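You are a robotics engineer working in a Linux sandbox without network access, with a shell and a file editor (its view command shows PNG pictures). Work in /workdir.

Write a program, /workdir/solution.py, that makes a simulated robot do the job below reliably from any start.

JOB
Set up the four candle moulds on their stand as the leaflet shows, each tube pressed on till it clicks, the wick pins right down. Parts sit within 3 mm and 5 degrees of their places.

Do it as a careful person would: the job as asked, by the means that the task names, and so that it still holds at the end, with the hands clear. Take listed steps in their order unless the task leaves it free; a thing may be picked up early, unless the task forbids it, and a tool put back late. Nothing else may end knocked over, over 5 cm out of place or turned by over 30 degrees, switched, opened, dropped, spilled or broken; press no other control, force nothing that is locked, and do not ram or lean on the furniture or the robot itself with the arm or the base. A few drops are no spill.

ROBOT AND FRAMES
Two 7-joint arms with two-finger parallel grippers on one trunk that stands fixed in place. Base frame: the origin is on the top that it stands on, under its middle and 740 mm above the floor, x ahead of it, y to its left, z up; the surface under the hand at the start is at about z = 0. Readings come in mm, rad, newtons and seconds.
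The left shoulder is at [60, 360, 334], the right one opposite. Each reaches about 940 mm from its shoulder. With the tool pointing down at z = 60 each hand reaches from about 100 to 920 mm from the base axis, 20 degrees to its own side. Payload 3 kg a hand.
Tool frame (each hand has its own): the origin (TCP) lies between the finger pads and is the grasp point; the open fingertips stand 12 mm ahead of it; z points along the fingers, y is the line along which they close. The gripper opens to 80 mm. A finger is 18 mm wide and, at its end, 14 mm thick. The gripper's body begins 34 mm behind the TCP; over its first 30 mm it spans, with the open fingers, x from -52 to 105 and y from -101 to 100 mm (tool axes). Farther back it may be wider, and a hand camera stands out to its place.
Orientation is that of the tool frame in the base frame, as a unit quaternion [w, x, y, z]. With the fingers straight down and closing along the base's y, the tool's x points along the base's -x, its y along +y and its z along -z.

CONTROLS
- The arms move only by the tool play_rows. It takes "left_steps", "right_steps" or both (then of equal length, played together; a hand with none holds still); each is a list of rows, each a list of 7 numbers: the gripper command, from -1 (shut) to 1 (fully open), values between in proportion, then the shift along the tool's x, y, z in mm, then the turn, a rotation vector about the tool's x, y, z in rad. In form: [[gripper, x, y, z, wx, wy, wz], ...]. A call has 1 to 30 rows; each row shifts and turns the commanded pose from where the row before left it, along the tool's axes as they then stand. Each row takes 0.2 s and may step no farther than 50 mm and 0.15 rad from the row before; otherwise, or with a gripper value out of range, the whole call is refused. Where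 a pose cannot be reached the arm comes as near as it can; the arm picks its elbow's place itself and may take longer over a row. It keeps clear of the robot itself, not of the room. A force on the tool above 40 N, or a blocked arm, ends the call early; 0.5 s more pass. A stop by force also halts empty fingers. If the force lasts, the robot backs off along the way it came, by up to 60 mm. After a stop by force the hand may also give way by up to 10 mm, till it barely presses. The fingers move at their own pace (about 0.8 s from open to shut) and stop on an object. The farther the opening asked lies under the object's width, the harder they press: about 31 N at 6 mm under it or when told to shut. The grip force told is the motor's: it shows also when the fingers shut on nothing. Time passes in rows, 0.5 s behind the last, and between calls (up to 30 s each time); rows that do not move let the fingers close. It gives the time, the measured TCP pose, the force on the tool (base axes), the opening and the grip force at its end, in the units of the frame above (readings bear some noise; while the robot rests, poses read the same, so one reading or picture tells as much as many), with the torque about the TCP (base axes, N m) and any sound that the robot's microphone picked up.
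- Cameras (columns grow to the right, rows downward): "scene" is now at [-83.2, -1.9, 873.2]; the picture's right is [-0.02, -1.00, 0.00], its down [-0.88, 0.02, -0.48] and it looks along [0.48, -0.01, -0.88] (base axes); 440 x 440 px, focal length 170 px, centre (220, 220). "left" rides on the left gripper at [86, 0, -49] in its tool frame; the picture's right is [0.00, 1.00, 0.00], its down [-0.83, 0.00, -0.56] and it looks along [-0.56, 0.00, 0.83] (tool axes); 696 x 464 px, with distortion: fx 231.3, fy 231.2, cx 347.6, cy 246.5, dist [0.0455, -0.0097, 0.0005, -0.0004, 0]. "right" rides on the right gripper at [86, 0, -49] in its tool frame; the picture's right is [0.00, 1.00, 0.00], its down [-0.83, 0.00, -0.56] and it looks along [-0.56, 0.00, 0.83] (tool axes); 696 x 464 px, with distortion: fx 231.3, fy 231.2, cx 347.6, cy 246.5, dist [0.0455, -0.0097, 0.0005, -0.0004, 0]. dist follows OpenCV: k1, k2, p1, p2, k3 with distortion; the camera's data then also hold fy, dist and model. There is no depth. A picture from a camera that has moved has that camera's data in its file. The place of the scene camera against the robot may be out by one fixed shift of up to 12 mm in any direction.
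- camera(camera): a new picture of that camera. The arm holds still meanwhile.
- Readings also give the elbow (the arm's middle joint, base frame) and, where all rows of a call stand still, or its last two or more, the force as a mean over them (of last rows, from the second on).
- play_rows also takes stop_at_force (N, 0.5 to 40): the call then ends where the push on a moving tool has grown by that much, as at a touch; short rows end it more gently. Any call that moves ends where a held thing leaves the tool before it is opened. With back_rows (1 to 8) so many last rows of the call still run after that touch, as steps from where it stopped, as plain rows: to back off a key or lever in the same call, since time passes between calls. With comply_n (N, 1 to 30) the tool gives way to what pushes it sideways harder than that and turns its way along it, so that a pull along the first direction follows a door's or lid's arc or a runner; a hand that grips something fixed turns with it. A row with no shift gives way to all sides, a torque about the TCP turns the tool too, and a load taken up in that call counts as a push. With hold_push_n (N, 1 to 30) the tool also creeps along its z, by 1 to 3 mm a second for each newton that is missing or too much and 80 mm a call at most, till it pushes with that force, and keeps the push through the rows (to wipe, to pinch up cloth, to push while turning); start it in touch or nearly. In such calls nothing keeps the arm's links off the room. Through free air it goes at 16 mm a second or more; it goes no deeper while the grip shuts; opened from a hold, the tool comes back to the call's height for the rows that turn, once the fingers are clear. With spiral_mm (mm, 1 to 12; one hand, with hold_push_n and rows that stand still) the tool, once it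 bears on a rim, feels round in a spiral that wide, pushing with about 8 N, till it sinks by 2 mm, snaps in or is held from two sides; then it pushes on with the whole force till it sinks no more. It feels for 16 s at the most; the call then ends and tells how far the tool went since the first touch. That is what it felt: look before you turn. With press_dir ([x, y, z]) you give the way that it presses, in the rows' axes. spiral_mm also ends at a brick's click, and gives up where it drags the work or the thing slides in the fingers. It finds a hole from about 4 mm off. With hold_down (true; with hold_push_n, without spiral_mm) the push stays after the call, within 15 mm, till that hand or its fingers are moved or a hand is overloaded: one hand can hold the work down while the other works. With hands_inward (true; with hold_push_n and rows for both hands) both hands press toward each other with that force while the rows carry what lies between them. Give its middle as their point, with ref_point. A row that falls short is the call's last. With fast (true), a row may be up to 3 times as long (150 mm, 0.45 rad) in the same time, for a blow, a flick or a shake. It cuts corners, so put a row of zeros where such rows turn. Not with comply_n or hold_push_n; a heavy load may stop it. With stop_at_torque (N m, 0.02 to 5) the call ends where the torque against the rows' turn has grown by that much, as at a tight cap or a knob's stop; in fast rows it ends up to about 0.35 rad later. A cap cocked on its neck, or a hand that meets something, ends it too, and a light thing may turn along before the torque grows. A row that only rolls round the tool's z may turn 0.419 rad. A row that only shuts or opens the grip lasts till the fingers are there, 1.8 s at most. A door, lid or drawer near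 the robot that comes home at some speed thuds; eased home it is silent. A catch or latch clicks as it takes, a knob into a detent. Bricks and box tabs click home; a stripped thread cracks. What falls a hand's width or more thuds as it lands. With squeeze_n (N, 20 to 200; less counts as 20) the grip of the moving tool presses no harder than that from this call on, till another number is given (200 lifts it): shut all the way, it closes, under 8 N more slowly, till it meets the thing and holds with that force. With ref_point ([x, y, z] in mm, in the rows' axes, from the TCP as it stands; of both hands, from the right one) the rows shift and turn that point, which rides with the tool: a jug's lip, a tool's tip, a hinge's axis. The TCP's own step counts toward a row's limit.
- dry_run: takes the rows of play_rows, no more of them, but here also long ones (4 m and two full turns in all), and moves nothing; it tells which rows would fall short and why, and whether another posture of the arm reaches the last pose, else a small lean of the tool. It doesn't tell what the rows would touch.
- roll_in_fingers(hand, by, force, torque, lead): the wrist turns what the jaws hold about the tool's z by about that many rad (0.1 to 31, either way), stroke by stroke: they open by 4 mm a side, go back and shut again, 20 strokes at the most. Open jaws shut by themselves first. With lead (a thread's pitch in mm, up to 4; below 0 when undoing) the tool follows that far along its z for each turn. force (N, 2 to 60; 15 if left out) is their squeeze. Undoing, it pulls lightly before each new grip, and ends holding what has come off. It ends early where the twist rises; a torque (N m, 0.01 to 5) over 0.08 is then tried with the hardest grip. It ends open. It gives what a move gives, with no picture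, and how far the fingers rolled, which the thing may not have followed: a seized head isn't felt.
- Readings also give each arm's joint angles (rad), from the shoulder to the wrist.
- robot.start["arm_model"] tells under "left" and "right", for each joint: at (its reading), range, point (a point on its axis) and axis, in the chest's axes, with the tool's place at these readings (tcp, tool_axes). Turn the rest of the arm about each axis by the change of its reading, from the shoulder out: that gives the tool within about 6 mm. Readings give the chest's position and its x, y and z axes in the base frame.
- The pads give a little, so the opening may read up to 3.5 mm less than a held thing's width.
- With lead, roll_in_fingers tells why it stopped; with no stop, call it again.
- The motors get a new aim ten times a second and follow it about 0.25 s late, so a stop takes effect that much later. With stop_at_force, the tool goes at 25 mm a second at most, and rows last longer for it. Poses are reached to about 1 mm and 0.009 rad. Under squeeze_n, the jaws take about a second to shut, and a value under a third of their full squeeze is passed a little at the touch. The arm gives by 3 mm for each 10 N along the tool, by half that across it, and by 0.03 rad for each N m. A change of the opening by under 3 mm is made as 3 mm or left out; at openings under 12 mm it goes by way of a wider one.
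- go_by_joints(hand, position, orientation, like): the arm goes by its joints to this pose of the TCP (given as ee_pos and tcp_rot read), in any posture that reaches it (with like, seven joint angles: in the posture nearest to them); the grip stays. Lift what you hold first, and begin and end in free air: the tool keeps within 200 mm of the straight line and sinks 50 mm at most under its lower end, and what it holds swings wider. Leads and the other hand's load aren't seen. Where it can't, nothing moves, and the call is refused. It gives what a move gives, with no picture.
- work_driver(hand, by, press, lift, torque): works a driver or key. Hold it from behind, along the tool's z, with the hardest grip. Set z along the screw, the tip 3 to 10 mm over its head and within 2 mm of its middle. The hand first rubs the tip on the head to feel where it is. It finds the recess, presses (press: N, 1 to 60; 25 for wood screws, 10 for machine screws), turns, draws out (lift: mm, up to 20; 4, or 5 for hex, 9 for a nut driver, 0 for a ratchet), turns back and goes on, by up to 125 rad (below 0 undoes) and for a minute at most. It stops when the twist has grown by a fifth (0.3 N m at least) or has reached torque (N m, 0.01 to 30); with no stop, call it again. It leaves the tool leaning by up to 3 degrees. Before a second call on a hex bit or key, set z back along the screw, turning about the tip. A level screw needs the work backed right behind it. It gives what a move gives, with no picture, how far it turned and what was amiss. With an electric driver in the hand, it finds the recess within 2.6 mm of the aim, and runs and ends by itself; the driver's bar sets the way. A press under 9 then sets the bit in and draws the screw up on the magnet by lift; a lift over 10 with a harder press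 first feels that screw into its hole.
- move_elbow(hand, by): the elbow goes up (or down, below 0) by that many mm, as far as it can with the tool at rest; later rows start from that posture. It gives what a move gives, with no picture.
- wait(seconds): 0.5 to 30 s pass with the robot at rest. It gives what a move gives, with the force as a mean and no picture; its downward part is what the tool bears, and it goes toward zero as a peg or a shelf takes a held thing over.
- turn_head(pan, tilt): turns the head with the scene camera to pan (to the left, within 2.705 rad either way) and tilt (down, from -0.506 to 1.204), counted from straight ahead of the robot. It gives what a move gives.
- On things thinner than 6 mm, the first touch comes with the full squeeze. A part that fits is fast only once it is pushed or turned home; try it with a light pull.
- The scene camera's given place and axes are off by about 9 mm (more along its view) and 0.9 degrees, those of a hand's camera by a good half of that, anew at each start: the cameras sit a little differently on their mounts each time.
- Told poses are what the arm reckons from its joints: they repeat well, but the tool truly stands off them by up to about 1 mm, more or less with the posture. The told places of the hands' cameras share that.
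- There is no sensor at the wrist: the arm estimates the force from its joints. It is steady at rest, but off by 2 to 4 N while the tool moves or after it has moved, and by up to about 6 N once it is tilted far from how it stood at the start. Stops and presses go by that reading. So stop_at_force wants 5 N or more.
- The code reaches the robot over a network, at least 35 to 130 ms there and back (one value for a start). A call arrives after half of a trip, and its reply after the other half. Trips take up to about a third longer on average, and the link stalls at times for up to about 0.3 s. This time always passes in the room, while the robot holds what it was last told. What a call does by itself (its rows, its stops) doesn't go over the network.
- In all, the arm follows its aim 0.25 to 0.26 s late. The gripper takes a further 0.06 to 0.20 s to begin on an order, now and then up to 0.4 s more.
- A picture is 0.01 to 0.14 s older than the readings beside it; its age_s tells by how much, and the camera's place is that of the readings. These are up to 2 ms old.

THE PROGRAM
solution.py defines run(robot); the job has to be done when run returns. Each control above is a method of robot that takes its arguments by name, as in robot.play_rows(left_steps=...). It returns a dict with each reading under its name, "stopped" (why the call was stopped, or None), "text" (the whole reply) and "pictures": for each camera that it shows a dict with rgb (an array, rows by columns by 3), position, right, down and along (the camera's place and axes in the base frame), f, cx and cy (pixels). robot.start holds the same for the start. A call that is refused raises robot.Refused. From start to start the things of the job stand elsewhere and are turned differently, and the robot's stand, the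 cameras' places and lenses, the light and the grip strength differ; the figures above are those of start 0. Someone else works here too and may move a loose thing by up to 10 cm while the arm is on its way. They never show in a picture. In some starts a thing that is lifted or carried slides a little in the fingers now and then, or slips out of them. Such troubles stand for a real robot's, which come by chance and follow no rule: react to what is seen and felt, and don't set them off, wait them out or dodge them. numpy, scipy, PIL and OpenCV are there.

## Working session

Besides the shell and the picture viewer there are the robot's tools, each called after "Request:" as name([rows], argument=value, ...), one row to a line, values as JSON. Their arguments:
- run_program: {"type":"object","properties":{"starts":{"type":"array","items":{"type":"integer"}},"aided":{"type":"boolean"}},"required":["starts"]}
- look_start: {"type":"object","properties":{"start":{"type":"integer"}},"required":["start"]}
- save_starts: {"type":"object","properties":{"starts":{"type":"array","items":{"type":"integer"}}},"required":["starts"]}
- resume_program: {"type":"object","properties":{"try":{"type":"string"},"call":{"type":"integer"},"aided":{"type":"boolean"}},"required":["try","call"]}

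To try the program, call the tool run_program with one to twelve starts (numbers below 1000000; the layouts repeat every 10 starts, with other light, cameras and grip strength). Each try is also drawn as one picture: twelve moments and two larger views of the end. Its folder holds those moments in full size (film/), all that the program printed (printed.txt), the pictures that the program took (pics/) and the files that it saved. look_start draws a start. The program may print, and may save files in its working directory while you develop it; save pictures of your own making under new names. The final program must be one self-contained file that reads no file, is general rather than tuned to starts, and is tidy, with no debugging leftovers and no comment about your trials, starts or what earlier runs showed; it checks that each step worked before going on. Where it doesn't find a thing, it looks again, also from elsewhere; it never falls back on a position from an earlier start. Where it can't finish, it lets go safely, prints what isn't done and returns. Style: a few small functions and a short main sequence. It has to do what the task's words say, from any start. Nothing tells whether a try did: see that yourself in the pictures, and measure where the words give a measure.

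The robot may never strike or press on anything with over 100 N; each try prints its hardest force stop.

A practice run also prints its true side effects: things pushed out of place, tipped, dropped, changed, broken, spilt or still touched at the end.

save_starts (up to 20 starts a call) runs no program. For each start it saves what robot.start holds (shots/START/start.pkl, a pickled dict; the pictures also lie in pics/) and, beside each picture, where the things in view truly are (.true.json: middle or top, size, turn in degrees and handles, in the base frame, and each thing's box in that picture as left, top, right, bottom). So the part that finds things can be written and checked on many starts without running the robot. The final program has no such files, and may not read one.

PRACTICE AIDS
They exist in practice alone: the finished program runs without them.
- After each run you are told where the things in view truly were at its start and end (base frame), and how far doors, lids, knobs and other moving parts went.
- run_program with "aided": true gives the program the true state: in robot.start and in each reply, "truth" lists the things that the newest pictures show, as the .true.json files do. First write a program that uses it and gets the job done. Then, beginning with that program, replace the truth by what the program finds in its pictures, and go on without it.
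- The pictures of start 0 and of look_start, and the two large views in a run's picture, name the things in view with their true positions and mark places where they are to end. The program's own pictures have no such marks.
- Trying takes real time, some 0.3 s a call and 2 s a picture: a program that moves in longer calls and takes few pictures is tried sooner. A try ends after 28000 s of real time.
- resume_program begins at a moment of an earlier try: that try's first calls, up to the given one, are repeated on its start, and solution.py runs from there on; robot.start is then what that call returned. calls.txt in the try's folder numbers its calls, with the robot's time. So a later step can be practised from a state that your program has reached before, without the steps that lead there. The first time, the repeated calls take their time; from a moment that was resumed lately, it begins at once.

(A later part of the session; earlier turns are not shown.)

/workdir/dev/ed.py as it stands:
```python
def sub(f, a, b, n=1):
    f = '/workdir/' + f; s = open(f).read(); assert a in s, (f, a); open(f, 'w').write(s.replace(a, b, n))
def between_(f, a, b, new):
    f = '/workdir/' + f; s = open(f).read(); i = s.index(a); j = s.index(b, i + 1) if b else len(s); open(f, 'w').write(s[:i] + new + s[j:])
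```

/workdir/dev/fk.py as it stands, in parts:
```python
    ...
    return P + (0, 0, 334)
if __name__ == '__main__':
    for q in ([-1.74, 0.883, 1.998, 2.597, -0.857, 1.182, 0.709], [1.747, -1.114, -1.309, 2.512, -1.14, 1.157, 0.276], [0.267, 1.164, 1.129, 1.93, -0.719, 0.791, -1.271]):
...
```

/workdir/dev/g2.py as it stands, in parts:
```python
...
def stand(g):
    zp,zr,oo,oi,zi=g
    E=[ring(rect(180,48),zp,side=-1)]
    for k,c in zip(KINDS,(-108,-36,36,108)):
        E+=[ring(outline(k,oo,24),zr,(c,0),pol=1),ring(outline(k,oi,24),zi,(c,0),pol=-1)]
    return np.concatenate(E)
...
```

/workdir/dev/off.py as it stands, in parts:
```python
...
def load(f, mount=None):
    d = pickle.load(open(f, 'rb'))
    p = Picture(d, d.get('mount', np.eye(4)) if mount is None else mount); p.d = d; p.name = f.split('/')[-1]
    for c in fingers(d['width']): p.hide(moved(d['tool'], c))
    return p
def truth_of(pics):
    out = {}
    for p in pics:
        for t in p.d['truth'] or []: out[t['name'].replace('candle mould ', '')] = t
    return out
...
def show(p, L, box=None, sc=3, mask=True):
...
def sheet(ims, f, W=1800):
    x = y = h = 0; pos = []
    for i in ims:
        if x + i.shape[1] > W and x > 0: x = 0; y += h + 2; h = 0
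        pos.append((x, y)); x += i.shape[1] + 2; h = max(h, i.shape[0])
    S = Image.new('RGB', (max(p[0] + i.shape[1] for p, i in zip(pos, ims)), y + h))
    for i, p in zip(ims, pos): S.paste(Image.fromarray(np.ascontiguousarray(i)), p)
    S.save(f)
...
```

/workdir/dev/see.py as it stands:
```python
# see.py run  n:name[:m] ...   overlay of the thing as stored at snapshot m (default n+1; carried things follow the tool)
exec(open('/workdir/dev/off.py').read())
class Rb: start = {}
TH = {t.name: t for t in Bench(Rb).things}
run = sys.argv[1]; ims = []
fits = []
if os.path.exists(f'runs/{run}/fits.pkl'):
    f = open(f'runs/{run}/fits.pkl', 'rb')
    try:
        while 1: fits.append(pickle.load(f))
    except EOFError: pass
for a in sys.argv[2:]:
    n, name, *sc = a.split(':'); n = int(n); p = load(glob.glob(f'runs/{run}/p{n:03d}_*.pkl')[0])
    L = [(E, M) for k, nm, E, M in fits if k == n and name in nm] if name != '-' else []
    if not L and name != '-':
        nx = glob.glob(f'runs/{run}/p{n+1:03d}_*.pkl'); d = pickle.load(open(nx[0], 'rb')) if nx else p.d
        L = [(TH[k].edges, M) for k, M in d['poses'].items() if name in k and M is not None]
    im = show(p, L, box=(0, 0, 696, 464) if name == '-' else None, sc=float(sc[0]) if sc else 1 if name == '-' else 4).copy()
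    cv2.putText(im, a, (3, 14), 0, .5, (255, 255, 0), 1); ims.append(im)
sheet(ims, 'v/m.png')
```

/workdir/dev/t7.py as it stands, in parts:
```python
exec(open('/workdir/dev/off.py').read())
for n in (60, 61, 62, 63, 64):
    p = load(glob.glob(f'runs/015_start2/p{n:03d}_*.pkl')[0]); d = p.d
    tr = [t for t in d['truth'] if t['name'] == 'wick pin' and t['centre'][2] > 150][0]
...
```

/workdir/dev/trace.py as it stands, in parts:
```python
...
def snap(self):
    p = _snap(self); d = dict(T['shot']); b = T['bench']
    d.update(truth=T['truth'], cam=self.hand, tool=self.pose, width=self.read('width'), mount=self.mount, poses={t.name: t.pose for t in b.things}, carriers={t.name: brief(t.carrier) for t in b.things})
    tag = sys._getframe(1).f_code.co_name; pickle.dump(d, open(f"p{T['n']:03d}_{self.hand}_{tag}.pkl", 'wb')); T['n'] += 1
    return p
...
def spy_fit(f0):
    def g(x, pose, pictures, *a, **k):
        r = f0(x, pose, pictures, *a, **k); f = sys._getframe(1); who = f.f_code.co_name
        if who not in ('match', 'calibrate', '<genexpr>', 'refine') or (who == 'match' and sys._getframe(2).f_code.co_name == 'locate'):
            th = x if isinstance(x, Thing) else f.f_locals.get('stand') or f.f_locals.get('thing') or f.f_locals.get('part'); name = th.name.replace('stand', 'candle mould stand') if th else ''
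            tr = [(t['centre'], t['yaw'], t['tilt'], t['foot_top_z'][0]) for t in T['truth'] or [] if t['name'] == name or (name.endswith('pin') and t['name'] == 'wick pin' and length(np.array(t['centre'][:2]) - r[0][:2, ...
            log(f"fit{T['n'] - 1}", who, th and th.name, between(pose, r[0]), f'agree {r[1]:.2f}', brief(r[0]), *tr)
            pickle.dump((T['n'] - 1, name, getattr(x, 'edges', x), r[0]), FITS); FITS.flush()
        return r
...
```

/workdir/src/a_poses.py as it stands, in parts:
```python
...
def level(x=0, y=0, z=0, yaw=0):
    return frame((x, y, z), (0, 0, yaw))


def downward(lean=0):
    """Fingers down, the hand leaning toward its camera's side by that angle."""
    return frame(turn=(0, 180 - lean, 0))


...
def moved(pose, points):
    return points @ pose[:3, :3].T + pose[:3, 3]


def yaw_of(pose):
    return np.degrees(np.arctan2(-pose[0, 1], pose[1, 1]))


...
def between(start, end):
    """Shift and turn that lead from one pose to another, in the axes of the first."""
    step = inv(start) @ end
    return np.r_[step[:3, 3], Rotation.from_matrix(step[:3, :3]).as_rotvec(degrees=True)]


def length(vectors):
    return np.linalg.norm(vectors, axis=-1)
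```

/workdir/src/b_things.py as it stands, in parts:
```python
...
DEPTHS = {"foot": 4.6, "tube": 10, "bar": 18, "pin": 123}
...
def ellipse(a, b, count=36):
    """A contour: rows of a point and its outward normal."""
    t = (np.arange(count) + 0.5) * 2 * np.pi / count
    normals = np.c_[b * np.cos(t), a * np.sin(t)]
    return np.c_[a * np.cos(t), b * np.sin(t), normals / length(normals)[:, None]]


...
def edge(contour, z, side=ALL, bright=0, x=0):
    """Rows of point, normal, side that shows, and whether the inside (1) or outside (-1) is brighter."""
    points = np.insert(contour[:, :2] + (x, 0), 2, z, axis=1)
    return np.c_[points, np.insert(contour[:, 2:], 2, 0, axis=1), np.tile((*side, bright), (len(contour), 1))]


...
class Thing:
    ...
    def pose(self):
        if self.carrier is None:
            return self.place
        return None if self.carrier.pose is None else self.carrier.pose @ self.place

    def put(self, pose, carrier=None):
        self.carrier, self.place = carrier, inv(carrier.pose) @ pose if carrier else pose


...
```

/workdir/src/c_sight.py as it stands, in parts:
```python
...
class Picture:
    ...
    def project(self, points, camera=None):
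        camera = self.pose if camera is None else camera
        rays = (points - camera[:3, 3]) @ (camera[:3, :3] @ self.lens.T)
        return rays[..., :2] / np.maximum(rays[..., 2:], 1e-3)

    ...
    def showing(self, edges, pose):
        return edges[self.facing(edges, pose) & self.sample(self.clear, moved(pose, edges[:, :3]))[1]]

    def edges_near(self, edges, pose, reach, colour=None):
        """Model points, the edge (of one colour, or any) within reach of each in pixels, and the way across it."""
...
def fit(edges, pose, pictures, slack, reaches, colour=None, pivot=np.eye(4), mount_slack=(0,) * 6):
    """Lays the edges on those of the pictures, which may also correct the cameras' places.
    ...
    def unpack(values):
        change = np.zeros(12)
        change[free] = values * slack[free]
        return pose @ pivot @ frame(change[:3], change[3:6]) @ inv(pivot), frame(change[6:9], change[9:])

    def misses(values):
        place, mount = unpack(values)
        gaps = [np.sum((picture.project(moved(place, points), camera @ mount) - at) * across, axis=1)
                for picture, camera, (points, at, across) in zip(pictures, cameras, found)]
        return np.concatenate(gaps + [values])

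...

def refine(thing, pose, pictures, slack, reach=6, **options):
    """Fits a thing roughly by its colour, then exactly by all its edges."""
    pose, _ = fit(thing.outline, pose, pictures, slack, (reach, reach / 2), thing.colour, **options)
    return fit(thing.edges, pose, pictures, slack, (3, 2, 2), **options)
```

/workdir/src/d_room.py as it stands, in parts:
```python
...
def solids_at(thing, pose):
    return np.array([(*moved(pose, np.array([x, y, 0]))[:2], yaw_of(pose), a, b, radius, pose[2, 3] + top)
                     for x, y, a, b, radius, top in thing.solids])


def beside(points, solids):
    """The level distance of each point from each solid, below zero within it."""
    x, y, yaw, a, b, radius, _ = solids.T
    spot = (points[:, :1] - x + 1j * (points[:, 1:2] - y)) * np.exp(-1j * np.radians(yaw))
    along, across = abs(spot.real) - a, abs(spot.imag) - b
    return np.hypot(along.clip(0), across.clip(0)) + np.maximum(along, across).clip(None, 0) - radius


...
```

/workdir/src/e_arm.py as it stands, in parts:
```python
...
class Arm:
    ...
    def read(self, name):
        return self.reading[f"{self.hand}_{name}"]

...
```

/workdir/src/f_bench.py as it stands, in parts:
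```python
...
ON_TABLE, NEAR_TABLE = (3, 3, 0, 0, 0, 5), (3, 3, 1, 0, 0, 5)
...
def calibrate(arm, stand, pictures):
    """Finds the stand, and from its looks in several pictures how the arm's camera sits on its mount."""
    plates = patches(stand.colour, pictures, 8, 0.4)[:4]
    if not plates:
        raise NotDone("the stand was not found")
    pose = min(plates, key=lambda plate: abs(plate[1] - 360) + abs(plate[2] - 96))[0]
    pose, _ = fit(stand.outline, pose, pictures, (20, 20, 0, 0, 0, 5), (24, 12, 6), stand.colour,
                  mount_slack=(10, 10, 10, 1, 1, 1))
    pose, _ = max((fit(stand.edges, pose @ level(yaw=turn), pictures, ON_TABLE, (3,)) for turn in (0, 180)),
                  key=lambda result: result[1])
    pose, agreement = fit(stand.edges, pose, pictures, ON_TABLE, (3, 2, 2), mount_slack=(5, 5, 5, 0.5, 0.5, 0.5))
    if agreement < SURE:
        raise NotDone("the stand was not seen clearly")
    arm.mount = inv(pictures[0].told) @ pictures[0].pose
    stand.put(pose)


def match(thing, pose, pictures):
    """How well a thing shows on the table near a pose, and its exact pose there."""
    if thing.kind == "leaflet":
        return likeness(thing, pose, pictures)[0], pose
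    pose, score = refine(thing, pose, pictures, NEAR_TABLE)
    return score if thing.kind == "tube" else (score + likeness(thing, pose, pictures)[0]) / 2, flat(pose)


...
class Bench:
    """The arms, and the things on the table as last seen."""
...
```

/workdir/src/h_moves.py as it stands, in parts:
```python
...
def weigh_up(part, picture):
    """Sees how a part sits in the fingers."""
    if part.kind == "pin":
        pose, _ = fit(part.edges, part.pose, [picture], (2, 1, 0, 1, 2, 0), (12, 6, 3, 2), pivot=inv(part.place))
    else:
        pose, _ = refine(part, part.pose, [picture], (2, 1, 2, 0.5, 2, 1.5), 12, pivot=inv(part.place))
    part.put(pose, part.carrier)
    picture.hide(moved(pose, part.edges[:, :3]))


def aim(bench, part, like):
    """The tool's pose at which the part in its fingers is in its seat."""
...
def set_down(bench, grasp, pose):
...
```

```bash
cd /workdir; tail -qn1 runs/016*/log.txt; grep -c move_elbow runs/016*/elbow.txt | tr '\n' ' '; echo; sed -n "/carry_out.*round mould/,/recover/p" runs/016_start1/log.txt | grep -v "grip\|match" | head -42 | cut -c1-170
```

```text
 935.2 #759  END 42.615487615 elbow y 498.1
 160.7 #135  END 15.229231957 elbow y 459.9
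 409.3 #278  END 119.763534837 elbow y 464.0
 893.0 #695  END 39.652086037 elbow y 521.2
runs/016_start1/elbow.txt:44 runs/016_start2/elbow.txt:9 runs/016_start4/elbow.txt:11 runs/016_start7/elbow.txt:36 
 556.7 #491  carry_out  <round mould's pin left cost 29 lean -0 shift 0 askew -0 [475.8 288.5 144. ]@-72.6 -> [315.8 146.2 151. ]@-82.6>
 573.3 #506   fit73 weigh_up round mould's pin [ 0.3 -0.5  0.  -0.  -0.3  0. ] agree 0.78 [315.9 145.5 156.8]@-82.7 ([316.0, 147.0, 227.0], -97.0, 1, 156.0)
 573.3 #506   fit73 aim wick bar [-0.4 -1.3  0.   0.   0.  -0.2] agree 0.84 [300.3  39.8 122. ]@-97.8 ([301.0, 40.0, 129.0], -98.0, 0, 122.0)
 574.3 #508   fit74 weigh_up round mould's pin [-1.5 -0.1  0.  -0.   0.7  0. ] agree 0.74 [314.5 148.9 147.3]@-82.6 ([315.0, 148.0, 218.0], -97.0, 0, 147.0)
 574.3 #508   fit74 aim wick bar [-0.6 -1.3  0.   0.   0.  -0.1] agree 0.88 [300.4  40.  122. ]@-97.7 ([301.0, 40.0, 129.0], -98.0, 0, 122.0)
 582.3 #511    ~ [315.4, 146.8, 151.5] [0.0, -0.8, -0.4] 14.9 stopped in row 27 (left hand): touch
 582.3 #511   lower => 0.50
 584.5 #514    fit75 locate_stand stand [-0.1 -1.5 -0.1 -0.  -0.  -0.4] agree 0.80 [300.1  39.5  -0.1]@-98.0 ([301.0, 39.0, 70.0], -98.0, 0, 0.0)
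 584.5 #514    fit75 seated round mould's pin [ 0.  -2.9 -8.7 -2.   2.3  0. ] agree 0.66 [312.2 146.8   4.2]@-97.9 ([315.0, 148.0, 84.0], -97.0, 0, 13.0)
 584.5 #514   seated => True
 584.5 #516  carry_out  <square mould's pin left cost 25 lean -0 shift 0 askew -0 [473.6 329.1 144. ]@-87.7 -> [305.1  75.1 150.9]@-128.0>
 603.2 #531   fit78 weigh_up square mould's pin [ 1.1 -0.1  0.   0.1 -0.9  0. ] agree 0.92 [303.6  74.7 155.7]@-128.0 ([305.0, 76.0, 226.0], -128.0, 1, 155.0)
 603.2 #531   fit78 aim wick bar [-0.9  0.7  0.   0.   0.   0.3] agree 0.78 [300.9  40.3 122. ]@-97.7 ([301.0, 40.0, 129.0], -98.0, 0, 122.0)
 604.2 #533   fit79 weigh_up square mould's pin [-5.9  0.   0.2 -0.1  2.6 -0. ] agree 0.86 [309.2  79.7 148. ]@-127.8 ([306.0, 76.0, 218.0], -128.0, 0, 148.0)
 604.2 #533   fit79 aim wick bar [-0.4  0.7  0.   0.   0.   0.3] agree 0.82 [300.8  39.8 122. ]@-97.7 ([301.0, 40.0, 129.0], -98.0, 0, 122.0)
 607.2 #536    ~ [304.9, 75.2, 274.1] [-0.3, -1.4, 0.6] 14.9 stopped in row 3 (left hand): touch
 607.2 #536   lower => 123.13
 624.4 #537   ~ [304.5, 76.8, 271.7] [-1.0, -0.7, 7.0] 14.5 the left tool went since the first touch: [-0.4, 1.7, -2.6]
 625.5 #538    ~ [304.9, 76.8, 271.4] [0.1, -1.3, -0.8] 14.9 stopped in row 2 (left hand): touch
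 625.5 #538   lower => 120.43
 627.1 #541   fit80 weigh_up square mould's pin [-0.1 -1.1  0.2 -0.2  1.6 -0. ] agree 0.88 [303.7  76.1 147.9]@-127.9 ([303.0, 73.0, 221.0], -117.0, 4, 150.0)
 627.1 #541   fit80 aim wick bar [-0.5  0.5  0.   0.   0.   0.3] agree 0.77 [300.6  39.9 122. ]@-97.7 ([301.0, 40.0, 129.0], -98.0, 0, 122.0)
 630.3 #544    ~ [307.7, 77.1, 270.7] [0.9, 0.4, -0.7] 14.9 stopped in row 4 (left hand): touch
 630.3 #544   lower => 119.95
 647.5 #545   ~ [308.0, 80.1, 268.3] [-1.2, -0.4, 5.0] 14.9 the left tool went since the first touch: [0.2, 3.0, -2.2]
 648.6 #546    ~ [308.1, 80.1, 268.3] [0.2, -1.5, -0.2] 14.9 stopped in row 2 (left hand): touch
 648.6 #546   lower => 117.55
 650.2 #549   fit81 weigh_up square mould's pin [ 0.6 -0.3  0.1 -0.2  0.9 -0. ] agree 0.81 [304.6  75.7 148.5]@-127.7 ([304.0, 73.0, 223.0], -112.0, 7, 152.0)
 650.2 #549   fit81 aim wick bar [0.  0.2 0.  0.  0.  0.3] agree 0.72 [300.3  39.4 122. ]@-97.7 ([301.0, 39.0, 129.0], -98.0, 2, 121.0)
 653.4 #552    ~ [308.7, 80.1, 268.3] [0.0, -0.3, -0.8] 14.9 stopped in row 4 (left hand): touch
 653.4 #552   lower => 117.75
 670.4 #553   ~ [306.0, 78.6, 268.2] [1.3, -2.4, 3.9] 14.9 the left tool went since the first touch: [-3.1, -1.2, 0.2]
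 671.5 #554    ~ [305.8, 79.0, 268.3] [0.1, -0.9, 0.6] 14.9 stopped in row 2 (left hand): touch
 671.5 #554   lower => 117.75
 676.8 #559   fit82 weigh_up square mould's pin [ 4.6  1.1  0.3  0.7 -1.9  0. ] agree 0.76 [473.8 323.3 151.1]@-87.9 ([474.0, 327.0, 226.0], -72.0, 7, 155.0)
 679.8 #561    ~ [473.8, 334.7, 183.3] [-1.3, -0.6, -1.0] 14.9 stopped in row 4 (left hand): touch
 679.8 #561   lower => 39.75
 681.0 #562    ~ [473.8, 334.7, 183.3] [-1.4, -0.9, -1.6] 30.0 heard: thud
 682.0 #563  RAISED in carry_out NotDone("the square mould's pin did not go in")
 682.0 #563  recover 
```

```bash
cd /workdir; tail -n 12 runs/016_start2/log.txt | cut -c1-330; tail -n 6 runs/016_start2/elbow.txt; grep "carry_out\|MOVED" runs/016_start4/log.txt | tail -n 12 | cut -c1-170 | head -6;  grep "MOVED\|RAISED" runs/016_start1/log.txt | head -4 | cut -c1-170
```

```text
 140.9 #117   seated => True
 147.9 #124  carry_out  <hexagonal foot left cost 25 lean -10 shift 0 askew -0 [347.  364.8  20.4]@-16.1 -> [309.4 -10.4  30.9]@-86.7>
 149.1 #125   grip left 60.00 => 60.10
 152.9 #129   fit20 match hexagonal foot [-1.6 -0.7 -3.6  0.   0.   0.6] agree 0.68 [348.  363.5  -3.6]@104.6 ([347.0, 364.0, 13.0], -76.0, 0, 0.0)
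 154.5 #131   fit21 match hexagonal foot [ 1.1  0.5  0.1  0.   0.  -0.4] agree 0.80 [347.2 364.4   0.1]@104.2 ([347.0, 364.0, 13.0], -76.0, 0, 0.0)
 159.3 #134   grip left 0 => 45.40
 160.7 #135   ~ [348.5, 364.6, 40.6] [0.4, 0.2, -3.0] 15.8 stopped in row 3 (left hand): the held thing left the tool
 160.7 #135   GO FAILED left [347.9 364.7  40.8]@-16.2 [-0.6  0.1  0.1  0.  -0.  -0. ] [0.113, 0.136, -0.133, 2.93, -0.15, 0.241, -0.152] [0.4, 0.2, -3.0] []
 160.7 #135  RAISED in carry_out NotDone('the left hand did not get where it should')
 160.7 #135  recover 
 160.7 #135  RAISED in recover NotDone('the hexagonal foot is in hand')
 160.7 #135  END 15.229231957 elbow y 459.9
128 play_rows left [346.2, 364.9, 203.0] [-26.0, 377.9, 647.9] [0.103, -0.525, -0.112, 2.922, -0.131, 0.913, -0.182]
130 play_rows left [347.1, 363.0, 60.5] [156.0, 359.9, 646.1] [0.106, 0.042, -0.119, 2.943, -0.133, 0.332, -0.154]
132 play_rows left [347.6, 364.2, 60.5] [156.0, 359.9, 646.1] [0.105, 0.042, -0.122, 2.944, -0.136, 0.328, -0.157]
133 play_rows left [348.3, 364.8, 20.8] [211.9, 354.0, 623.1] [0.099, 0.229, -0.115, 2.906, -0.133, 0.178, -0.161]
134 play_rows left [347.9, 364.7, 20.8] [212.2, 353.0, 623.3] [0.112, 0.229, -0.127, 2.911, -0.145, 0.168, -0.15]
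135 play_rows left [348.5, 364.6, 40.6] [184.0, 357.1, 636.1] [0.113, 0.136, -0.133, 2.93, -0.15, 0.241, -0.152]
  83.6 #68   carry_out  <round foot right cost 26 lean -10 shift 0 askew -0 [376.1 287.6  20.4]@-134.3 -> [293.3 156.4  31.4]@-136.5>
 126.3 #113  carry_out  <square foot right cost 32 lean 20 shift 0 askew -0 [150.5 246.6  21.4]@146.0 -> [292.5  84.2  32.4]@88.5>
 163.9 #142  carry_out  <hexagonal foot left cost 30 lean 10 shift 0 askew -0 [421.3 364.6  20.4]@-40.2 -> [289.8  12.8  30.9]@-91.5>
 207.7 #177  carry_out  <oval foot right cost 114 lean 30 shift 0 askew 90 [188.6 342.8  21.9]@-172.2 -> [400.  120.   21.9]@135.0 ASIDE>
 244.2 #204  carry_out  <oval foot left cost 45 lean 20 shift 0 askew -0 [400.5 120.6  21.4]@-135.0 -> [290.  -60.5  32.5]@-91.7>
 297.0 #235  carry_out  <wick bar right cost 63 lean -0 shift 80 askew -0 [179.2  90.2  15. ]@94.2 -> [160. 160.  15.]@90.0 ASIDE>
 280.5 #250  RAISED in carry_out NotDone('the round tube was not seen')
 682.0 #563  RAISED in carry_out NotDone("the square mould's pin did not go in")
 767.7 #630  RAISED in carry_out NotDone("the square mould's pin was not seen")
 856.4 #698  RAISED in carry_out NotDone("the square mould's pin was not seen")
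```

```bash
cd /workdir; cat > dev/reg.py <<'E'
# reg.py glob... : re-runs the close fits on saved pictures
exec(open('/workdir/dev/off.py').read())
from collections import defaultdict
class Rb: start = {}
class FakeArm:
    def __init__(s, p): s.p = p; s.pose = p.d['tool']
    def snap(s): return s.p
def bench_at(p):
    b = Bench(Rb); arm = FakeArm(p); by = {t.name: t for t in b.things}
    for t in b.things:
        c = p.d['carriers'][t.name]; M = p.d['poses'][t.name]
        if M is None: t.carrier = t.place = None
        else: t.put(M, arm if c in ('left', 'right') else by.get(c))
    return b, arm
def true_of(p, t, pose):
    c = [x for x in p.d['truth'] or [] if x['name'].replace('candle mould ', '') == t.name or (t.kind == 'pin' and x['name'] == 'wick pin')]
    if c:
        x = min(c, key=lambda x: length(np.array([*x['centre'][:2], x['foot_top_z'][0]]) - pose[:3, 3])); return np.array([*x['centre'][:2], x['foot_top_z'][0]])
if __name__ == '__main__':
  S = defaultdict(list)
  for f in sorted(sum((glob.glob(f'runs/{g}/p*.pkl') for g in sys.argv[1:]), [])):
    tag = f.split('_')[-1][:-4]
    if tag not in ('take', 'aim'): continue
    p = load(f); b, arm = bench_at(p); n = f.split('/')[1] + ':' + p.name[1:4]
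    if tag == 'take':
        t = min((t for t in b.things if t.pose is not None and not t.carrier and t.kind not in ('stand', 'leaflet')), key=lambda t: beside(arm.pose[None, :2, 3], solids_at(t, t.pose)).min())
        sc, q = match(t, t.pose, [p]); tr = true_of(p, t, q)
        if tr is not None: S[t.kind, 'high' if arm.pose[2, 3] > 195 else 'low'].append((length(q[:2, 3] - tr[:2]), sc, n))
    else:
        t = b.load(arm)
        try: g = aim(b, t, np.eye(4))
        except NotDone: print(n, 'no stand'); continue
        seat = (g @ t.place)[:3, 3]; tr = true_of(p, t, t.pose); ts = true_of(p, b.stand, b.stand.pose)
        if tr is None or ts is None: continue
        tseat = ts + b.stand.pose[:3, :3] @ t.seat[:3, 3]; e = (t.pose[:3, 3] - seat) - (tr - tseat)
        S['aim ' + t.kind, 'high' if tr[2] - tseat[2] > DEPTHS[t.kind] + 16 else 'low'].append((length(e[:2]), e[2], n))
  for k, v in sorted(S.items()):
    a = np.array([x[:2] for x in v]); print(k, len(v), f'err med {np.median(a[:,0]):.1f} max {a[:,0].max():.1f} {max(v)[2]} | 2nd min {a[:,1].min():.2f} {min(v, key=lambda x: x[1])[2]} med {np.median(a[:,1]):.2f} max {a[:,1].max():.2f}')
E
python dev/reg.py '016_*' '014_start[12]' > v/r0.txt &
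python - <<'E'
import time; time.sleep(3)
exec(open('/workdir/dev/ed.py').read())
between_('src/c_sight.py', "    def misses(values):", "def refine", '''    def gaps(values):
        place, mount = unpack(values)
        return np.concatenate([np.sum((picture.project(moved(place, points), camera @ mount) - at) * across, axis=1)
                               for picture, camera, (points, at, across) in zip(pictures, cameras, found)])

    def misses(values, scale):
        gap = gaps(values)
        return np.r_[scale * np.sign(gap) * np.sqrt(np.log1p((gap / scale) ** 2)), values]

    cameras, values = [picture.pose for picture in pictures], np.zeros(len(free))
    for reach in reaches:
        found = [picture.edges_near(edges, unpack(values)[0], reach, colour) for picture in pictures]
        values = least_squares(misses, values, args=[max(0.4, reach / 5)], max_nfev=15).x
        for picture, camera in zip(pictures, cameras):
            picture.pose = camera @ unpack(values)[1]
    place = unpack(values)[0]
    in_view = sum(len(picture.showing(edges, place)) for picture in pictures)
    return place, np.sum(abs(gaps(values)) < 0.7) / max(in_view, 36)


''')
E
python dev/reg.py '016_*' '014_start[12]' > v/r1.txt; wait; cat v/r0.txt; echo; cat v/r1.txt
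```

```text
('aim bar', 'high') 2 err med 6.1 max 7.1 016_start1:068 | 2nd min -1.10 016_start7:058 med -1.03 max -0.96
('aim bar', 'low') 2 err med 6.2 max 7.5 016_start1:069 | 2nd min -0.63 016_start1:069 med -0.32 max -0.01
('aim foot', 'high') 22 err med 2.0 max 3.3 016_start1:030 | 2nd min -1.48 016_start7:025 med 0.09 max 0.66
('aim foot', 'low') 22 err med 1.4 max 3.1 016_start1:031 | 2nd min -0.88 014_start1:013 med 0.18 max 0.90
('aim pin', 'high') 6 err med 2.5 max 2.9 016_start7:068 | 2nd min -3.52 016_start1:081 med 0.00 max 0.81
('aim pin', 'low') 8 err med 3.4 max 7.5 016_start7:074 | 2nd min -3.36 016_start7:076 med -0.16 max 0.60
('aim tube', 'high') 13 err med 1.2 max 5.3 016_start7:043 | 2nd min -1.94 016_start1:062 med 0.32 max 7.50
('aim tube', 'low') 12 err med 0.6 max 3.3 016_start7:044 | 2nd min -0.61 016_start7:039 med 0.43 max 8.26
('bar', 'high') 9 err med 7.0 max 9.2 016_start1:065 | 2nd min 0.72 016_start4:033 med 0.80 max 0.83
('bar', 'low') 5 err med 2.1 max 7.1 016_start1:067 | 2nd min 0.72 016_start7:057 med 0.89 max 0.98
('block', 'high') 9 err med 0.8 max 2.1 016_start7:061 | 2nd min 0.86 016_start1:071 med 1.00 max 1.00
('block', 'low') 5 err med 1.3 max 3.3 016_start7:072 | 2nd min 0.84 016_start1:072 med 0.94 max 0.95
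('foot', 'high') 29 err med 0.8 max 5.0 016_start7:015 | 2nd min 0.70 016_start7:010 med 0.93 max 1.00
('foot', 'low') 29 err med 1.0 max 3.6 016_start4:029 | 2nd min 0.79 016_start7:016 med 0.93 max 1.00
('tube', 'high') 14 err med 1.0 max 2.6 016_start7:036 | 2nd min 0.89 016_start1:055 med 0.95 max 1.00
('tube', 'low') 14 err med 1.3 max 2.4 016_start7:037 | 2nd min 0.24 016_start1:034 med 0.95 max 0.99

('aim bar', 'high') 2 err med 6.1 max 7.1 016_start1:068 | 2nd min -1.14 016_start7:058 med -1.00 max -0.86
('aim bar', 'low') 2 err med 6.2 max 7.5 016_start1:069 | 2nd min -0.92 016_start1:069 med -0.50 max -0.08
('aim foot', 'high') 22 err med 2.0 max 3.3 016_start1:030 | 2nd min -1.45 016_start7:025 med 0.10 max 0.60
('aim foot', 'low') 22 err med 1.5 max 3.1 016_start1:031 | 2nd min -0.86 014_start1:013 med 0.21 max 1.01
('aim pin', 'high') 6 err med 2.4 max 2.8 016_start7:068 | 2nd min -3.53 016_start1:081 med 0.00 max 0.81
('aim pin', 'low') 8 err med 3.3 max 6.9 016_start7:074 | 2nd min -3.37 016_start7:076 med -0.17 max 0.59
('aim tube', 'high') 13 err med 1.0 max 1.6 016_start1:047 | 2nd min -0.78 014_start1:045 med 0.07 max 0.97
('aim tube', 'low') 12 err med 0.6 max 3.2 016_start7:044 | 2nd min -0.60 016_start7:039 med 0.39 max 8.04
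('bar', 'high') 9 err med 2.7 max 5.8 016_start4:034 | 2nd min 0.80 016_start4:036 med 0.82 max 0.93
('bar', 'low') 5 err med 1.2 max 3.1 016_start7:057 | 2nd min 0.76 016_start7:057 med 0.96 max 0.99
('block', 'high') 9 err med 1.0 max 2.1 016_start7:061 | 2nd min 0.85 016_start1:071 med 1.00 max 1.00
('block', 'low') 5 err med 1.3 max 3.3 016_start7:072 | 2nd min 0.83 016_start1:072 med 0.94 max 0.95
('foot', 'high') 29 err med 0.8 max 1.8 016_start7:010 | 2nd min 0.77 016_start4:025 med 0.93 max 1.00
('foot', 'low') 29 err med 1.1 max 3.5 016_start4:029 | 2nd min 0.76 016_start7:016 med 0.93 max 1.00
('tube', 'high') 14 err med 1.0 max 2.3 016_start7:036 | 2nd min 0.89 016_start1:055 med 0.95 max 1.00
('tube', 'low') 14 err med 1.1 max 2.4 016_start7:037 | 2nd min 0.69 016_start1:046 med 0.95 max 0.99
```

```bash
cd /workdir; sed -n "/carry_out.*wick bar/,/seated =>/p" runs/016_start1/log.txt | grep -v "grip" | cut -c1-170; python dev/see.py 016_start1 "69:-" "69:bar:2" "67:bar:1.5" "31:-" "31:foot:4"
```

```text
 511.7 #454  carry_out  <wick bar right cost 27 lean -0 shift 40 askew -0 [176.3 131.2  15. ]@93.9 -> [307.7  80.7 136.2]@82.3>
 516.7 #458   fit65 match wick bar [-9.5 -0.2  0.4  0.   0.  -0. ] agree 0.66 [179.9  81.8   0.4]@93.9 ([179.0, 91.0, 7.0], -86.0, 0, 0.0)
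 516.7 #460  carry_out  <wick bar right cost 29 lean -0 shift 60 askew -0 [175.8 141.7  15. ]@93.9 -> [310.3 100.5 136.1]@82.3>
 520.7 #464   fit66 match wick bar [ 1.7 -0.  -1.9  0.   0.  -0. ] agree 0.68 [179.8  83.5  -1.9]@93.9 ([179.0, 91.0, 7.0], -86.0, 0, 0.0)
 522.4 #466   fit67 match wick bar [ 0.5 -0.3 -0.7  0.   0.   0.1] agree 0.64 [180.   84.   -0.7]@93.9 ([179.0, 91.0, 7.0], -86.0, 0, 0.0)
 532.2 #474   fit68 weigh_up wick bar [ 0.1 -0.2 -0.8 -0.  -0.2 -0.4] agree 0.64 [391.1  28.2 158.6]@81.8 ([391.0, 35.0, 166.0], -98.0, 0, 159.0)
 532.2 #474   fit68 locate_stand stand [ 1.  -0.8  0.6 -0.  -0.  -0.2] agree 0.92 [301.2  39.3   0.6]@-97.9 ([301.0, 39.0, 70.0], -98.0, 0, 0.0)
 533.2 #476   fit69 weigh_up wick bar [-0.1 -0.3 -0.5 -0.   0.2  0. ] agree 0.59 [390.4  27.7 152.4]@81.8 ([391.0, 35.0, 160.0], -98.0, 0, 153.0)
 533.2 #476   fit69 locate_stand stand [ 0.1 -0.2  0.  -0.8 -0.  -0. ] agree 0.92 [301.1  39.2   0. ]@-97.9 ([301.0, 39.0, 70.0], -98.0, 0, 0.0)
 536.7 #479    ~ [310.4, 98.9, 154.5] [-0.3, -0.4, 0.6] 25.7 stopped in row 3 (right hand): touch
 536.7 #479   lower => 16.18
 545.1 #480   ~ [308.5, 92.7, 136.4] [-1.0, 0.3, 0.3] 25.7 the right tool went since the first touch: [-1.9, -6.4, -18.2] stopped in row 1 (right hand): it sank and bears
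 546.1 #481    ~ [308.5, 92.8, 136.4] [-0.5, 0.2, 0.7] 25.7 stopped in row 1 (right hand): touch
 546.1 #481   lower => -1.92
 548.1 #484    fit70 locate_stand stand [-0.   0.5 -0.  -0.   0.   0.3] agree 0.90 [301.5  39.2  -0. ]@-97.6 ([301.0, 39.0, 70.0], -98.0, 0, 0.0)
 548.1 #484    fit70 seated wick bar [-0.8  0.2  0.1  0.2 -0.1 -0.1] agree 0.94 [301.8  40.  122.1]@-97.7 ([301.0, 40.0, 129.0], -98.0, 0, 122.0)
 548.1 #484   seated => True
```

View /workdir/v/m.png

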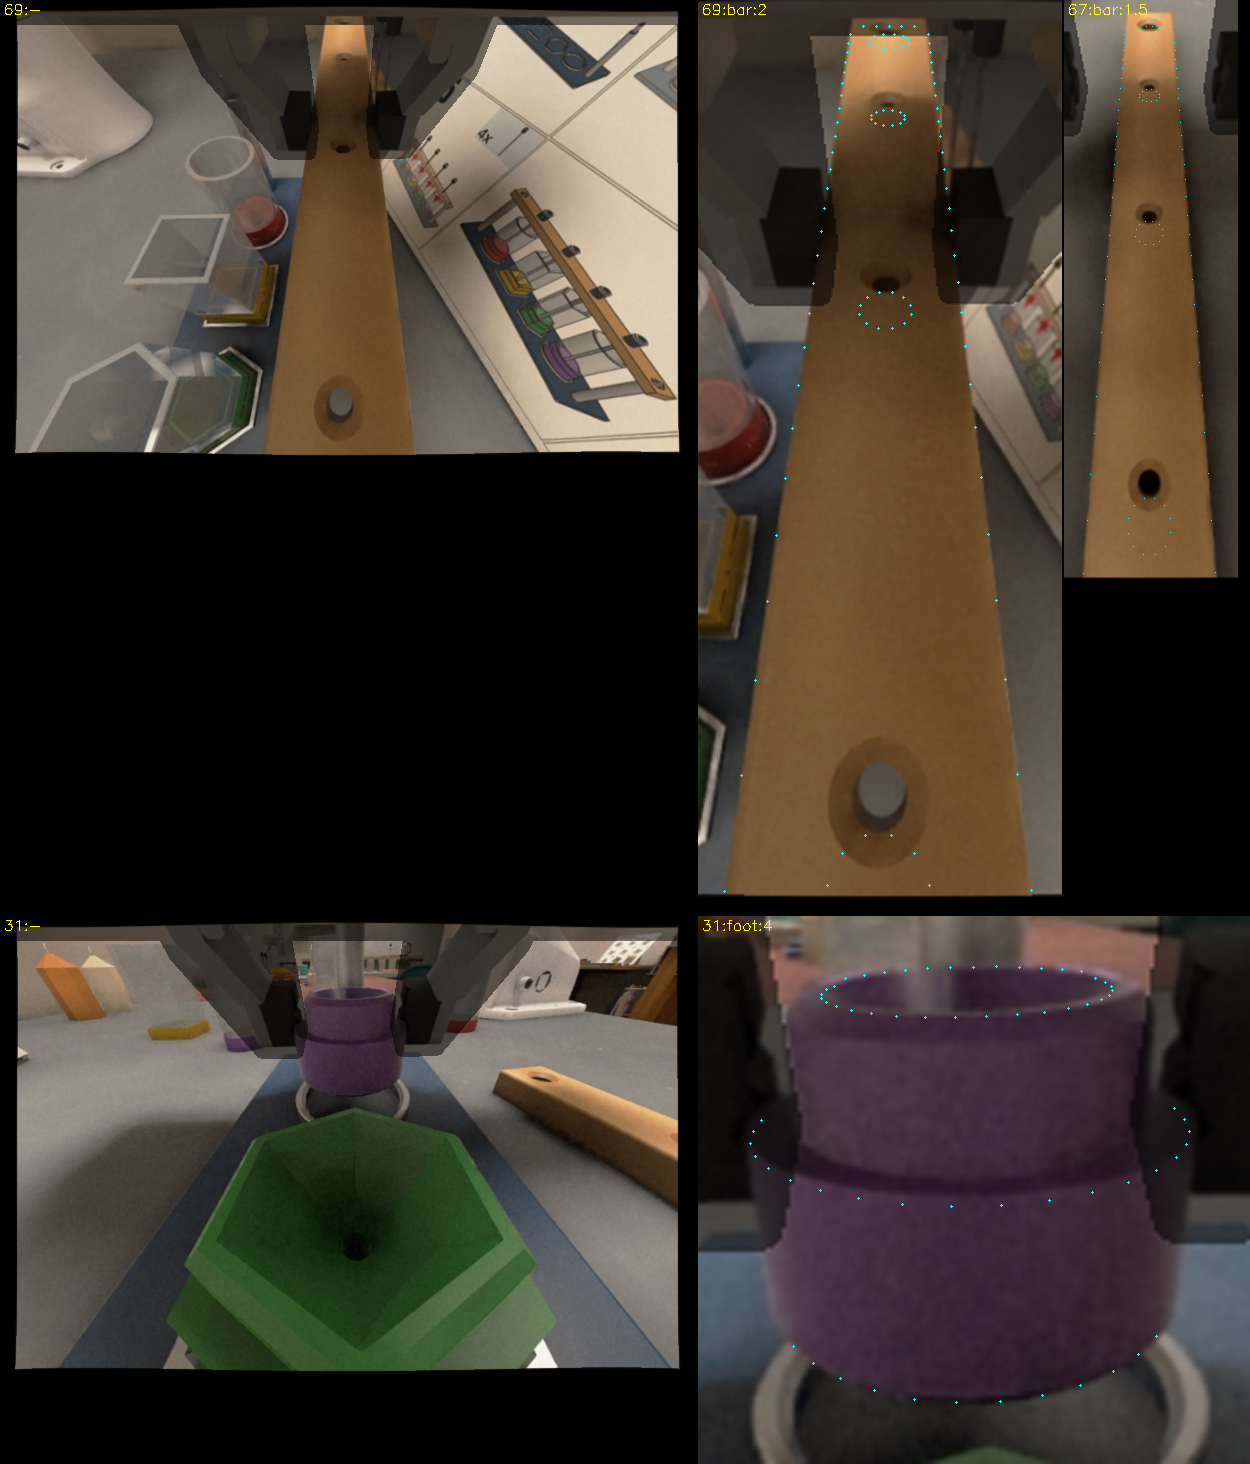

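```bash
cd /workdir; python - <<'E'
exec(open('/workdir/dev/ed.py').read())
between_('src/c_sight.py', "def refine", None, '''def best_fit(edges, poses, *arguments, **options):
    return max((fit(edges, pose, *arguments, **options) for pose in poses), key=lambda result: result[1])


def refine(thing, pose, pictures, slack, reach=6, **options):
    """Fits a thing roughly by its colour, then exactly by all its edges; a bar's holes are sought along it."""
    pose, _ = fit(thing.outline, pose, pictures, slack, (reach, reach / 2), thing.colour, **options)
    if thing.kind == "bar":
        poses = [pose @ level(x) for x in sorted(range(-10, 11, 2), key=abs)]
        pose, _ = best_fit(thing.edges, poses, pictures, slack, (4, 2), **options)
    return fit(thing.edges, pose, pictures, slack, (3, 2, 2), **options)


''')
sub('src/f_bench.py', '''    pose, _ = max((fit(stand.edges, pose @ level(yaw=turn), pictures, ON_TABLE, (3,)) for turn in (0, 180)),
                  key=lambda result: result[1])
''', '''    pose, _ = best_fit(stand.edges, (pose, pose @ level(yaw=180)), pictures, ON_TABLE, (3,))
''')
sub('src/h_moves.py', "(2, 1, 2, 0.5, 2, 1.5), 12", "(2, 1, 1, 0.5, 2, 1.5), 12")
sub('dev/reg.py', """max {a[:,1].max():.2f}')""", """max {a[:,1].max():.2f} {max(v, key=lambda x: x[1])[2] if "aim" in k[0] else ""}')""")
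E
python dev/reg.py '016_*' '014_start[12]' | grep -v block
```

```text
('aim bar', 'high') 2 err med 2.6 max 3.3 016_start1:068 | 2nd min -1.45 016_start7:058 med -1.23 max -1.00 016_start1:068
('aim bar', 'low') 2 err med 2.0 max 2.7 016_start1:069 | 2nd min -0.94 016_start1:069 med -0.68 max -0.42 016_start7:059
('aim foot', 'high') 22 err med 1.8 max 3.3 016_start1:030 | 2nd min -1.44 016_start7:025 med 0.07 max 0.60 016_start2:012
('aim foot', 'low') 22 err med 1.5 max 3.2 016_start1:031 | 2nd min -0.86 014_start1:013 med 0.08 max 0.90 016_start2:018
('aim pin', 'high') 6 err med 2.7 max 7.7 016_start7:063 | 2nd min -3.53 016_start1:081 med 0.00 max 0.81 016_start1:073
('aim pin', 'low') 8 err med 3.6 max 12.7 016_start7:076 | 2nd min -3.37 016_start7:076 med -0.17 max 0.59 016_start7:074
('aim tube', 'high') 13 err med 1.0 max 1.6 016_start1:047 | 2nd min -0.89 014_start2:040 med 0.07 max 0.94 014_start1:040
('aim tube', 'low') 12 err med 0.6 max 3.1 016_start7:044 | 2nd min -0.60 016_start7:039 med 0.38 max 7.95 016_start7:044
('bar', 'high') 9 err med 0.9 max 7.6 016_start7:056 | 2nd min 0.80 016_start4:039 med 0.82 max 0.91 
('bar', 'low') 5 err med 1.0 max 1.3 016_start4:035 | 2nd min 0.93 016_start4:038 med 0.97 max 0.99 
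('foot', 'high') 29 err med 0.8 max 1.8 016_start7:010 | 2nd min 0.77 016_start4:025 med 0.93 max 1.00 
('foot', 'low') 29 err med 1.1 max 3.5 016_start4:029 | 2nd min 0.76 016_start7:016 med 0.93 max 1.00 
('tube', 'high') 14 err med 1.0 max 2.3 016_start7:036 | 2nd min 0.89 016_start1:055 med 0.95 max 1.00 
('tube', 'low') 14 err med 1.1 max 2.4 016_start7:037 | 2nd min 0.69 016_start1:046 med 0.95 max 0.99 
```

```bash
cd /workdir; cat > dev/re1.py <<'E'
# re1.py run:n[:scale] ... : re-runs the fit of a picture and draws it
sys_argv = __import__('sys').argv; __name__ = 'x'
exec(open('/workdir/dev/reg.py').read())
ims = []
for a in sys_argv[1:]:
    run, n, *sc = a.split(':'); f = glob.glob(f'runs/{run}/p{int(n):03d}_*.pkl')[0]; p = load(f); b, arm = bench_at(p); t = b.load(arm)
    if t:
        q0 = t.pose; g = aim(b, t, np.eye(4)); seat = g @ t.place
        L = [(t.edges, t.pose), (b.bar.edges, seat @ inv(t.seat) @ b.bar.seat) if t.kind == 'pin' else (b.stand.edges, b.stand.pose)]
        print(a, q0[:3, 3], t.pose[:3, 3], true_of(p, t, t.pose), 'seat', seat[:3, 3], 'bar', true_of(p, b.bar, seat), L[1][1][:3, 3])
    else:
        t = min((t for t in b.things if t.pose is not None and not t.carrier and t.kind not in ('stand', 'leaflet')), key=lambda t: beside(arm.pose[None, :2, 3], solids_at(t, t.pose)).min())
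        s, q = match(t, t.pose, [p]); L = [(t.edges, q)]; print(a, t.pose[:3, 3], q[:3, 3], true_of(p, t, q), s)
    ims.append(show(load(f), L, sc=float(sc[0]) if sc else 2))
sheet(ims, 'v/m.png')
E
python dev/re1.py 016_start7:63:1.5 016_start7:76:1.5 016_start7:44:1.5 016_start7:56 016_start1:68:1.3
```

```text
016_start7:63:1.5 [339.48 130.91 155.5 ] [339.94 132.14 155.5 ] [340. 131. 156.] seat [339.27 137.59  13.  ] bar [331.  22. 122.] [331.91  29.84 122.  ]
016_start7:76:1.5 [331.48 -14.85 147.58] [330.79 -11.81 147.64] [330. -15. 151.] seat [329.87 -24.46  13.  ] bar [331.  21. 122.] [332.41  11.45 122.  ]
016_start7:44:1.5 [333.93  57.16  48.31] [333.86  56.13  48.35] [334.  59.  41.] seat [333.8   57.14  26.41] bar [213. 127.   0.] [331.15  21.24  -0.6 ]
016_start7:56 [214.83 127.52   0.  ] [213.03 134.64   0.  ] [213. 127.   0.] 0.822354756673177
016_start1:68:1.3 [390.86  28.2  159.46] [392.55  38.36 158.47] [391.  35. 159.] seat [301.26  39.37 122.47] bar [391.  35. 159.] [301.2   39.35   0.47]
```

View /workdir/v/m.png

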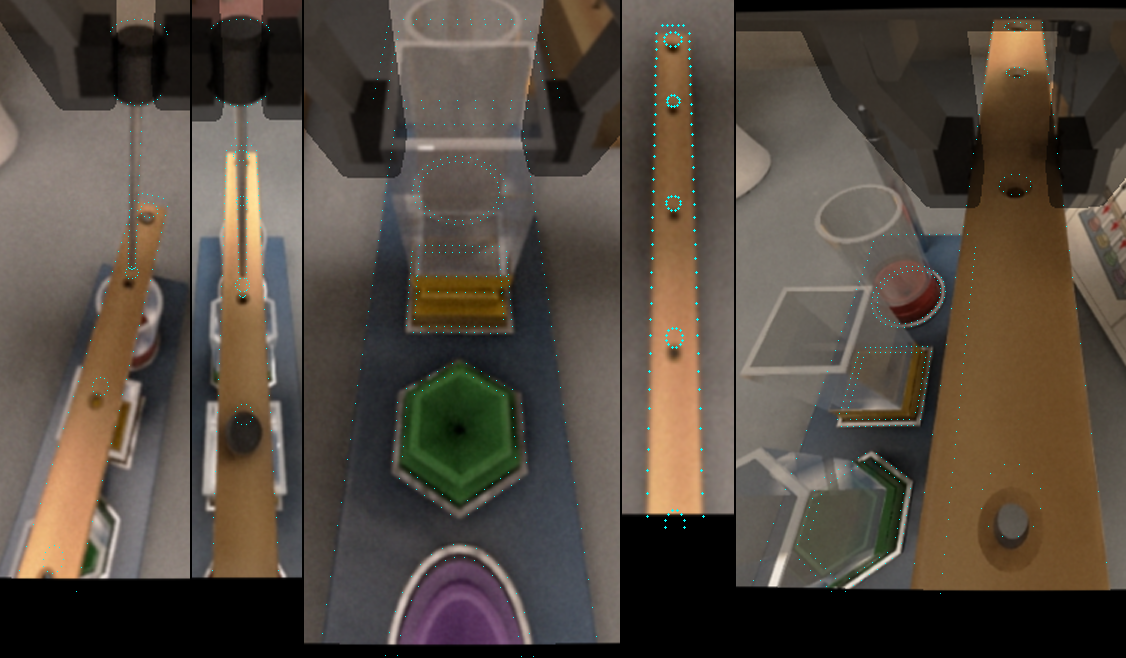

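```bash
cd /workdir; cat > dev/t8.py <<'E'
__name__ = 'x'
exec(open('/workdir/dev/reg.py').read())
for run, n in (('016_start1', 69), ('016_start1', 67), ('016_start7', 57), ('016_start4', 35), ('015_start2', 54), ('016_start1', 70)):
    p = load(glob.glob(f'runs/{run}/p{n:03d}_*.pkl')[0]); b, arm = bench_at(p); t = b.bar; tr = true_of(p, t, t.pose)
    q = level(*tr, yaw_of(t.pose)); q, a = fit(t.edges, q, [p], (2, 2, 1, .2, .5, 1), (5, 3, 2))
    out = []
    for xs, rs in (((-108, -36, 36, 108), np.arange(2, 3.6, .2)), ((-162, 162), np.arange(3.8, 5.6, .2))):
        best = []
        for r in rs:
            for z in np.arange(8, 14.1, .5):
                E = np.vstack([edge(ellipse(r, r, 24), z, x=x) for x in xs]); pts, at, ac = p.edges_near(E, q, 2)
                best.append((round(np.exp(-(np.sum((p.project(moved(q, pts)) - at) * ac, 1) / .5) ** 2).sum(), 1), round(r, 1), z))
        out.append([tuple(map(float, x)) for x in sorted(best)[-2:]])
    print(n, q[:3, 3] - tr, round(a, 2), out)
for f in sorted(glob.glob('runs/01[456]_*/p*aim.pkl') + glob.glob('runs/01[456]_*/p*set_down.pkl')):
    d = pickle.load(open(f, 'rb')); name = [k for k, c in d['carriers'].items() if c == d['cam']][0]
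    if 'pin' in name: continue
    tr = [t for t in d['truth'] if t['name'] == name]
    if tr:
        tr = tr[0]; e = np.array([*tr['centre'][:2], tr['foot_top_z'][0]]) - d['poses'][name][:3, 3]
        if abs(e[2]) > 2.5 or tr['tilt'] > 1: print(f[5:22], name, level(yaw=-yaw_of(d['tool']))[:3, :3] @ e, tr['tilt'], 'lean', round(between(downward(), level(yaw=-yaw_of(d['tool'])) @ d['tool'])[4]))
E
python dev/t8.py
```

```text
69 [ 0.44 -0.16 -0.1 ] 0.64 [[(24.1, 2.4, 13.0), (27.0, 2.6, 13.0)], [(6.0, 4.8, 8.0), (6.6, 5.2, 8.5)]]
67 [ 0.52 -0.05  0.25] 0.98 [[(44.6, 2.2, 12.5), (49.1, 2.4, 12.0)], [(18.1, 4.0, 12.5), (18.8, 3.8, 12.5)]]
57 [ 0.35 -0.07 -1.13] 0.9 [[(39.1, 2.0, 12.5), (39.5, 2.2, 12.5)], [(13.8, 4.0, 12.5), (14.6, 3.8, 12.5)]]
35 [-1.26 -0.16 -0.15] 0.96 [[(46.7, 2.2, 12.5), (53.3, 2.0, 12.5)], [(15.8, 4.0, 13.0), (17.2, 3.8, 13.0)]]
54 [ 0.33  1.46 -0.44] 0.95 [[(39.3, 2.4, 12.5), (50.4, 2.2, 12.5)], [(11.5, 4.0, 12.5), (13.3, 3.8, 12.5)]]
70 [ 0.78 -0.02  0.05] 0.95 [[(49.6, 2.4, 12.0), (51.6, 2.4, 12.5)], [(13.1, 4.8, 13.0), (13.2, 4.6, 13.0)]]
014_start2/p018_r square foot [-2.06  0.54 -0.55] 2 lean -11
014_start2/p036_r square tube [ 1.19 -0.06 -6.25] 2 lean 8
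014_start4/p018_r square foot [-0.58 -1.25 -0.65] 2 lean -22
015_start2/p030_l oval foot [-0.78 -0.04 -2.45] 3 lean -20
015_start2/p041_r square tube [-2.43  0.68  0.26] 2 lean 9
016_start7/p044_r square tube [ 1.84  0.05 -7.31] 5 lean 5
```

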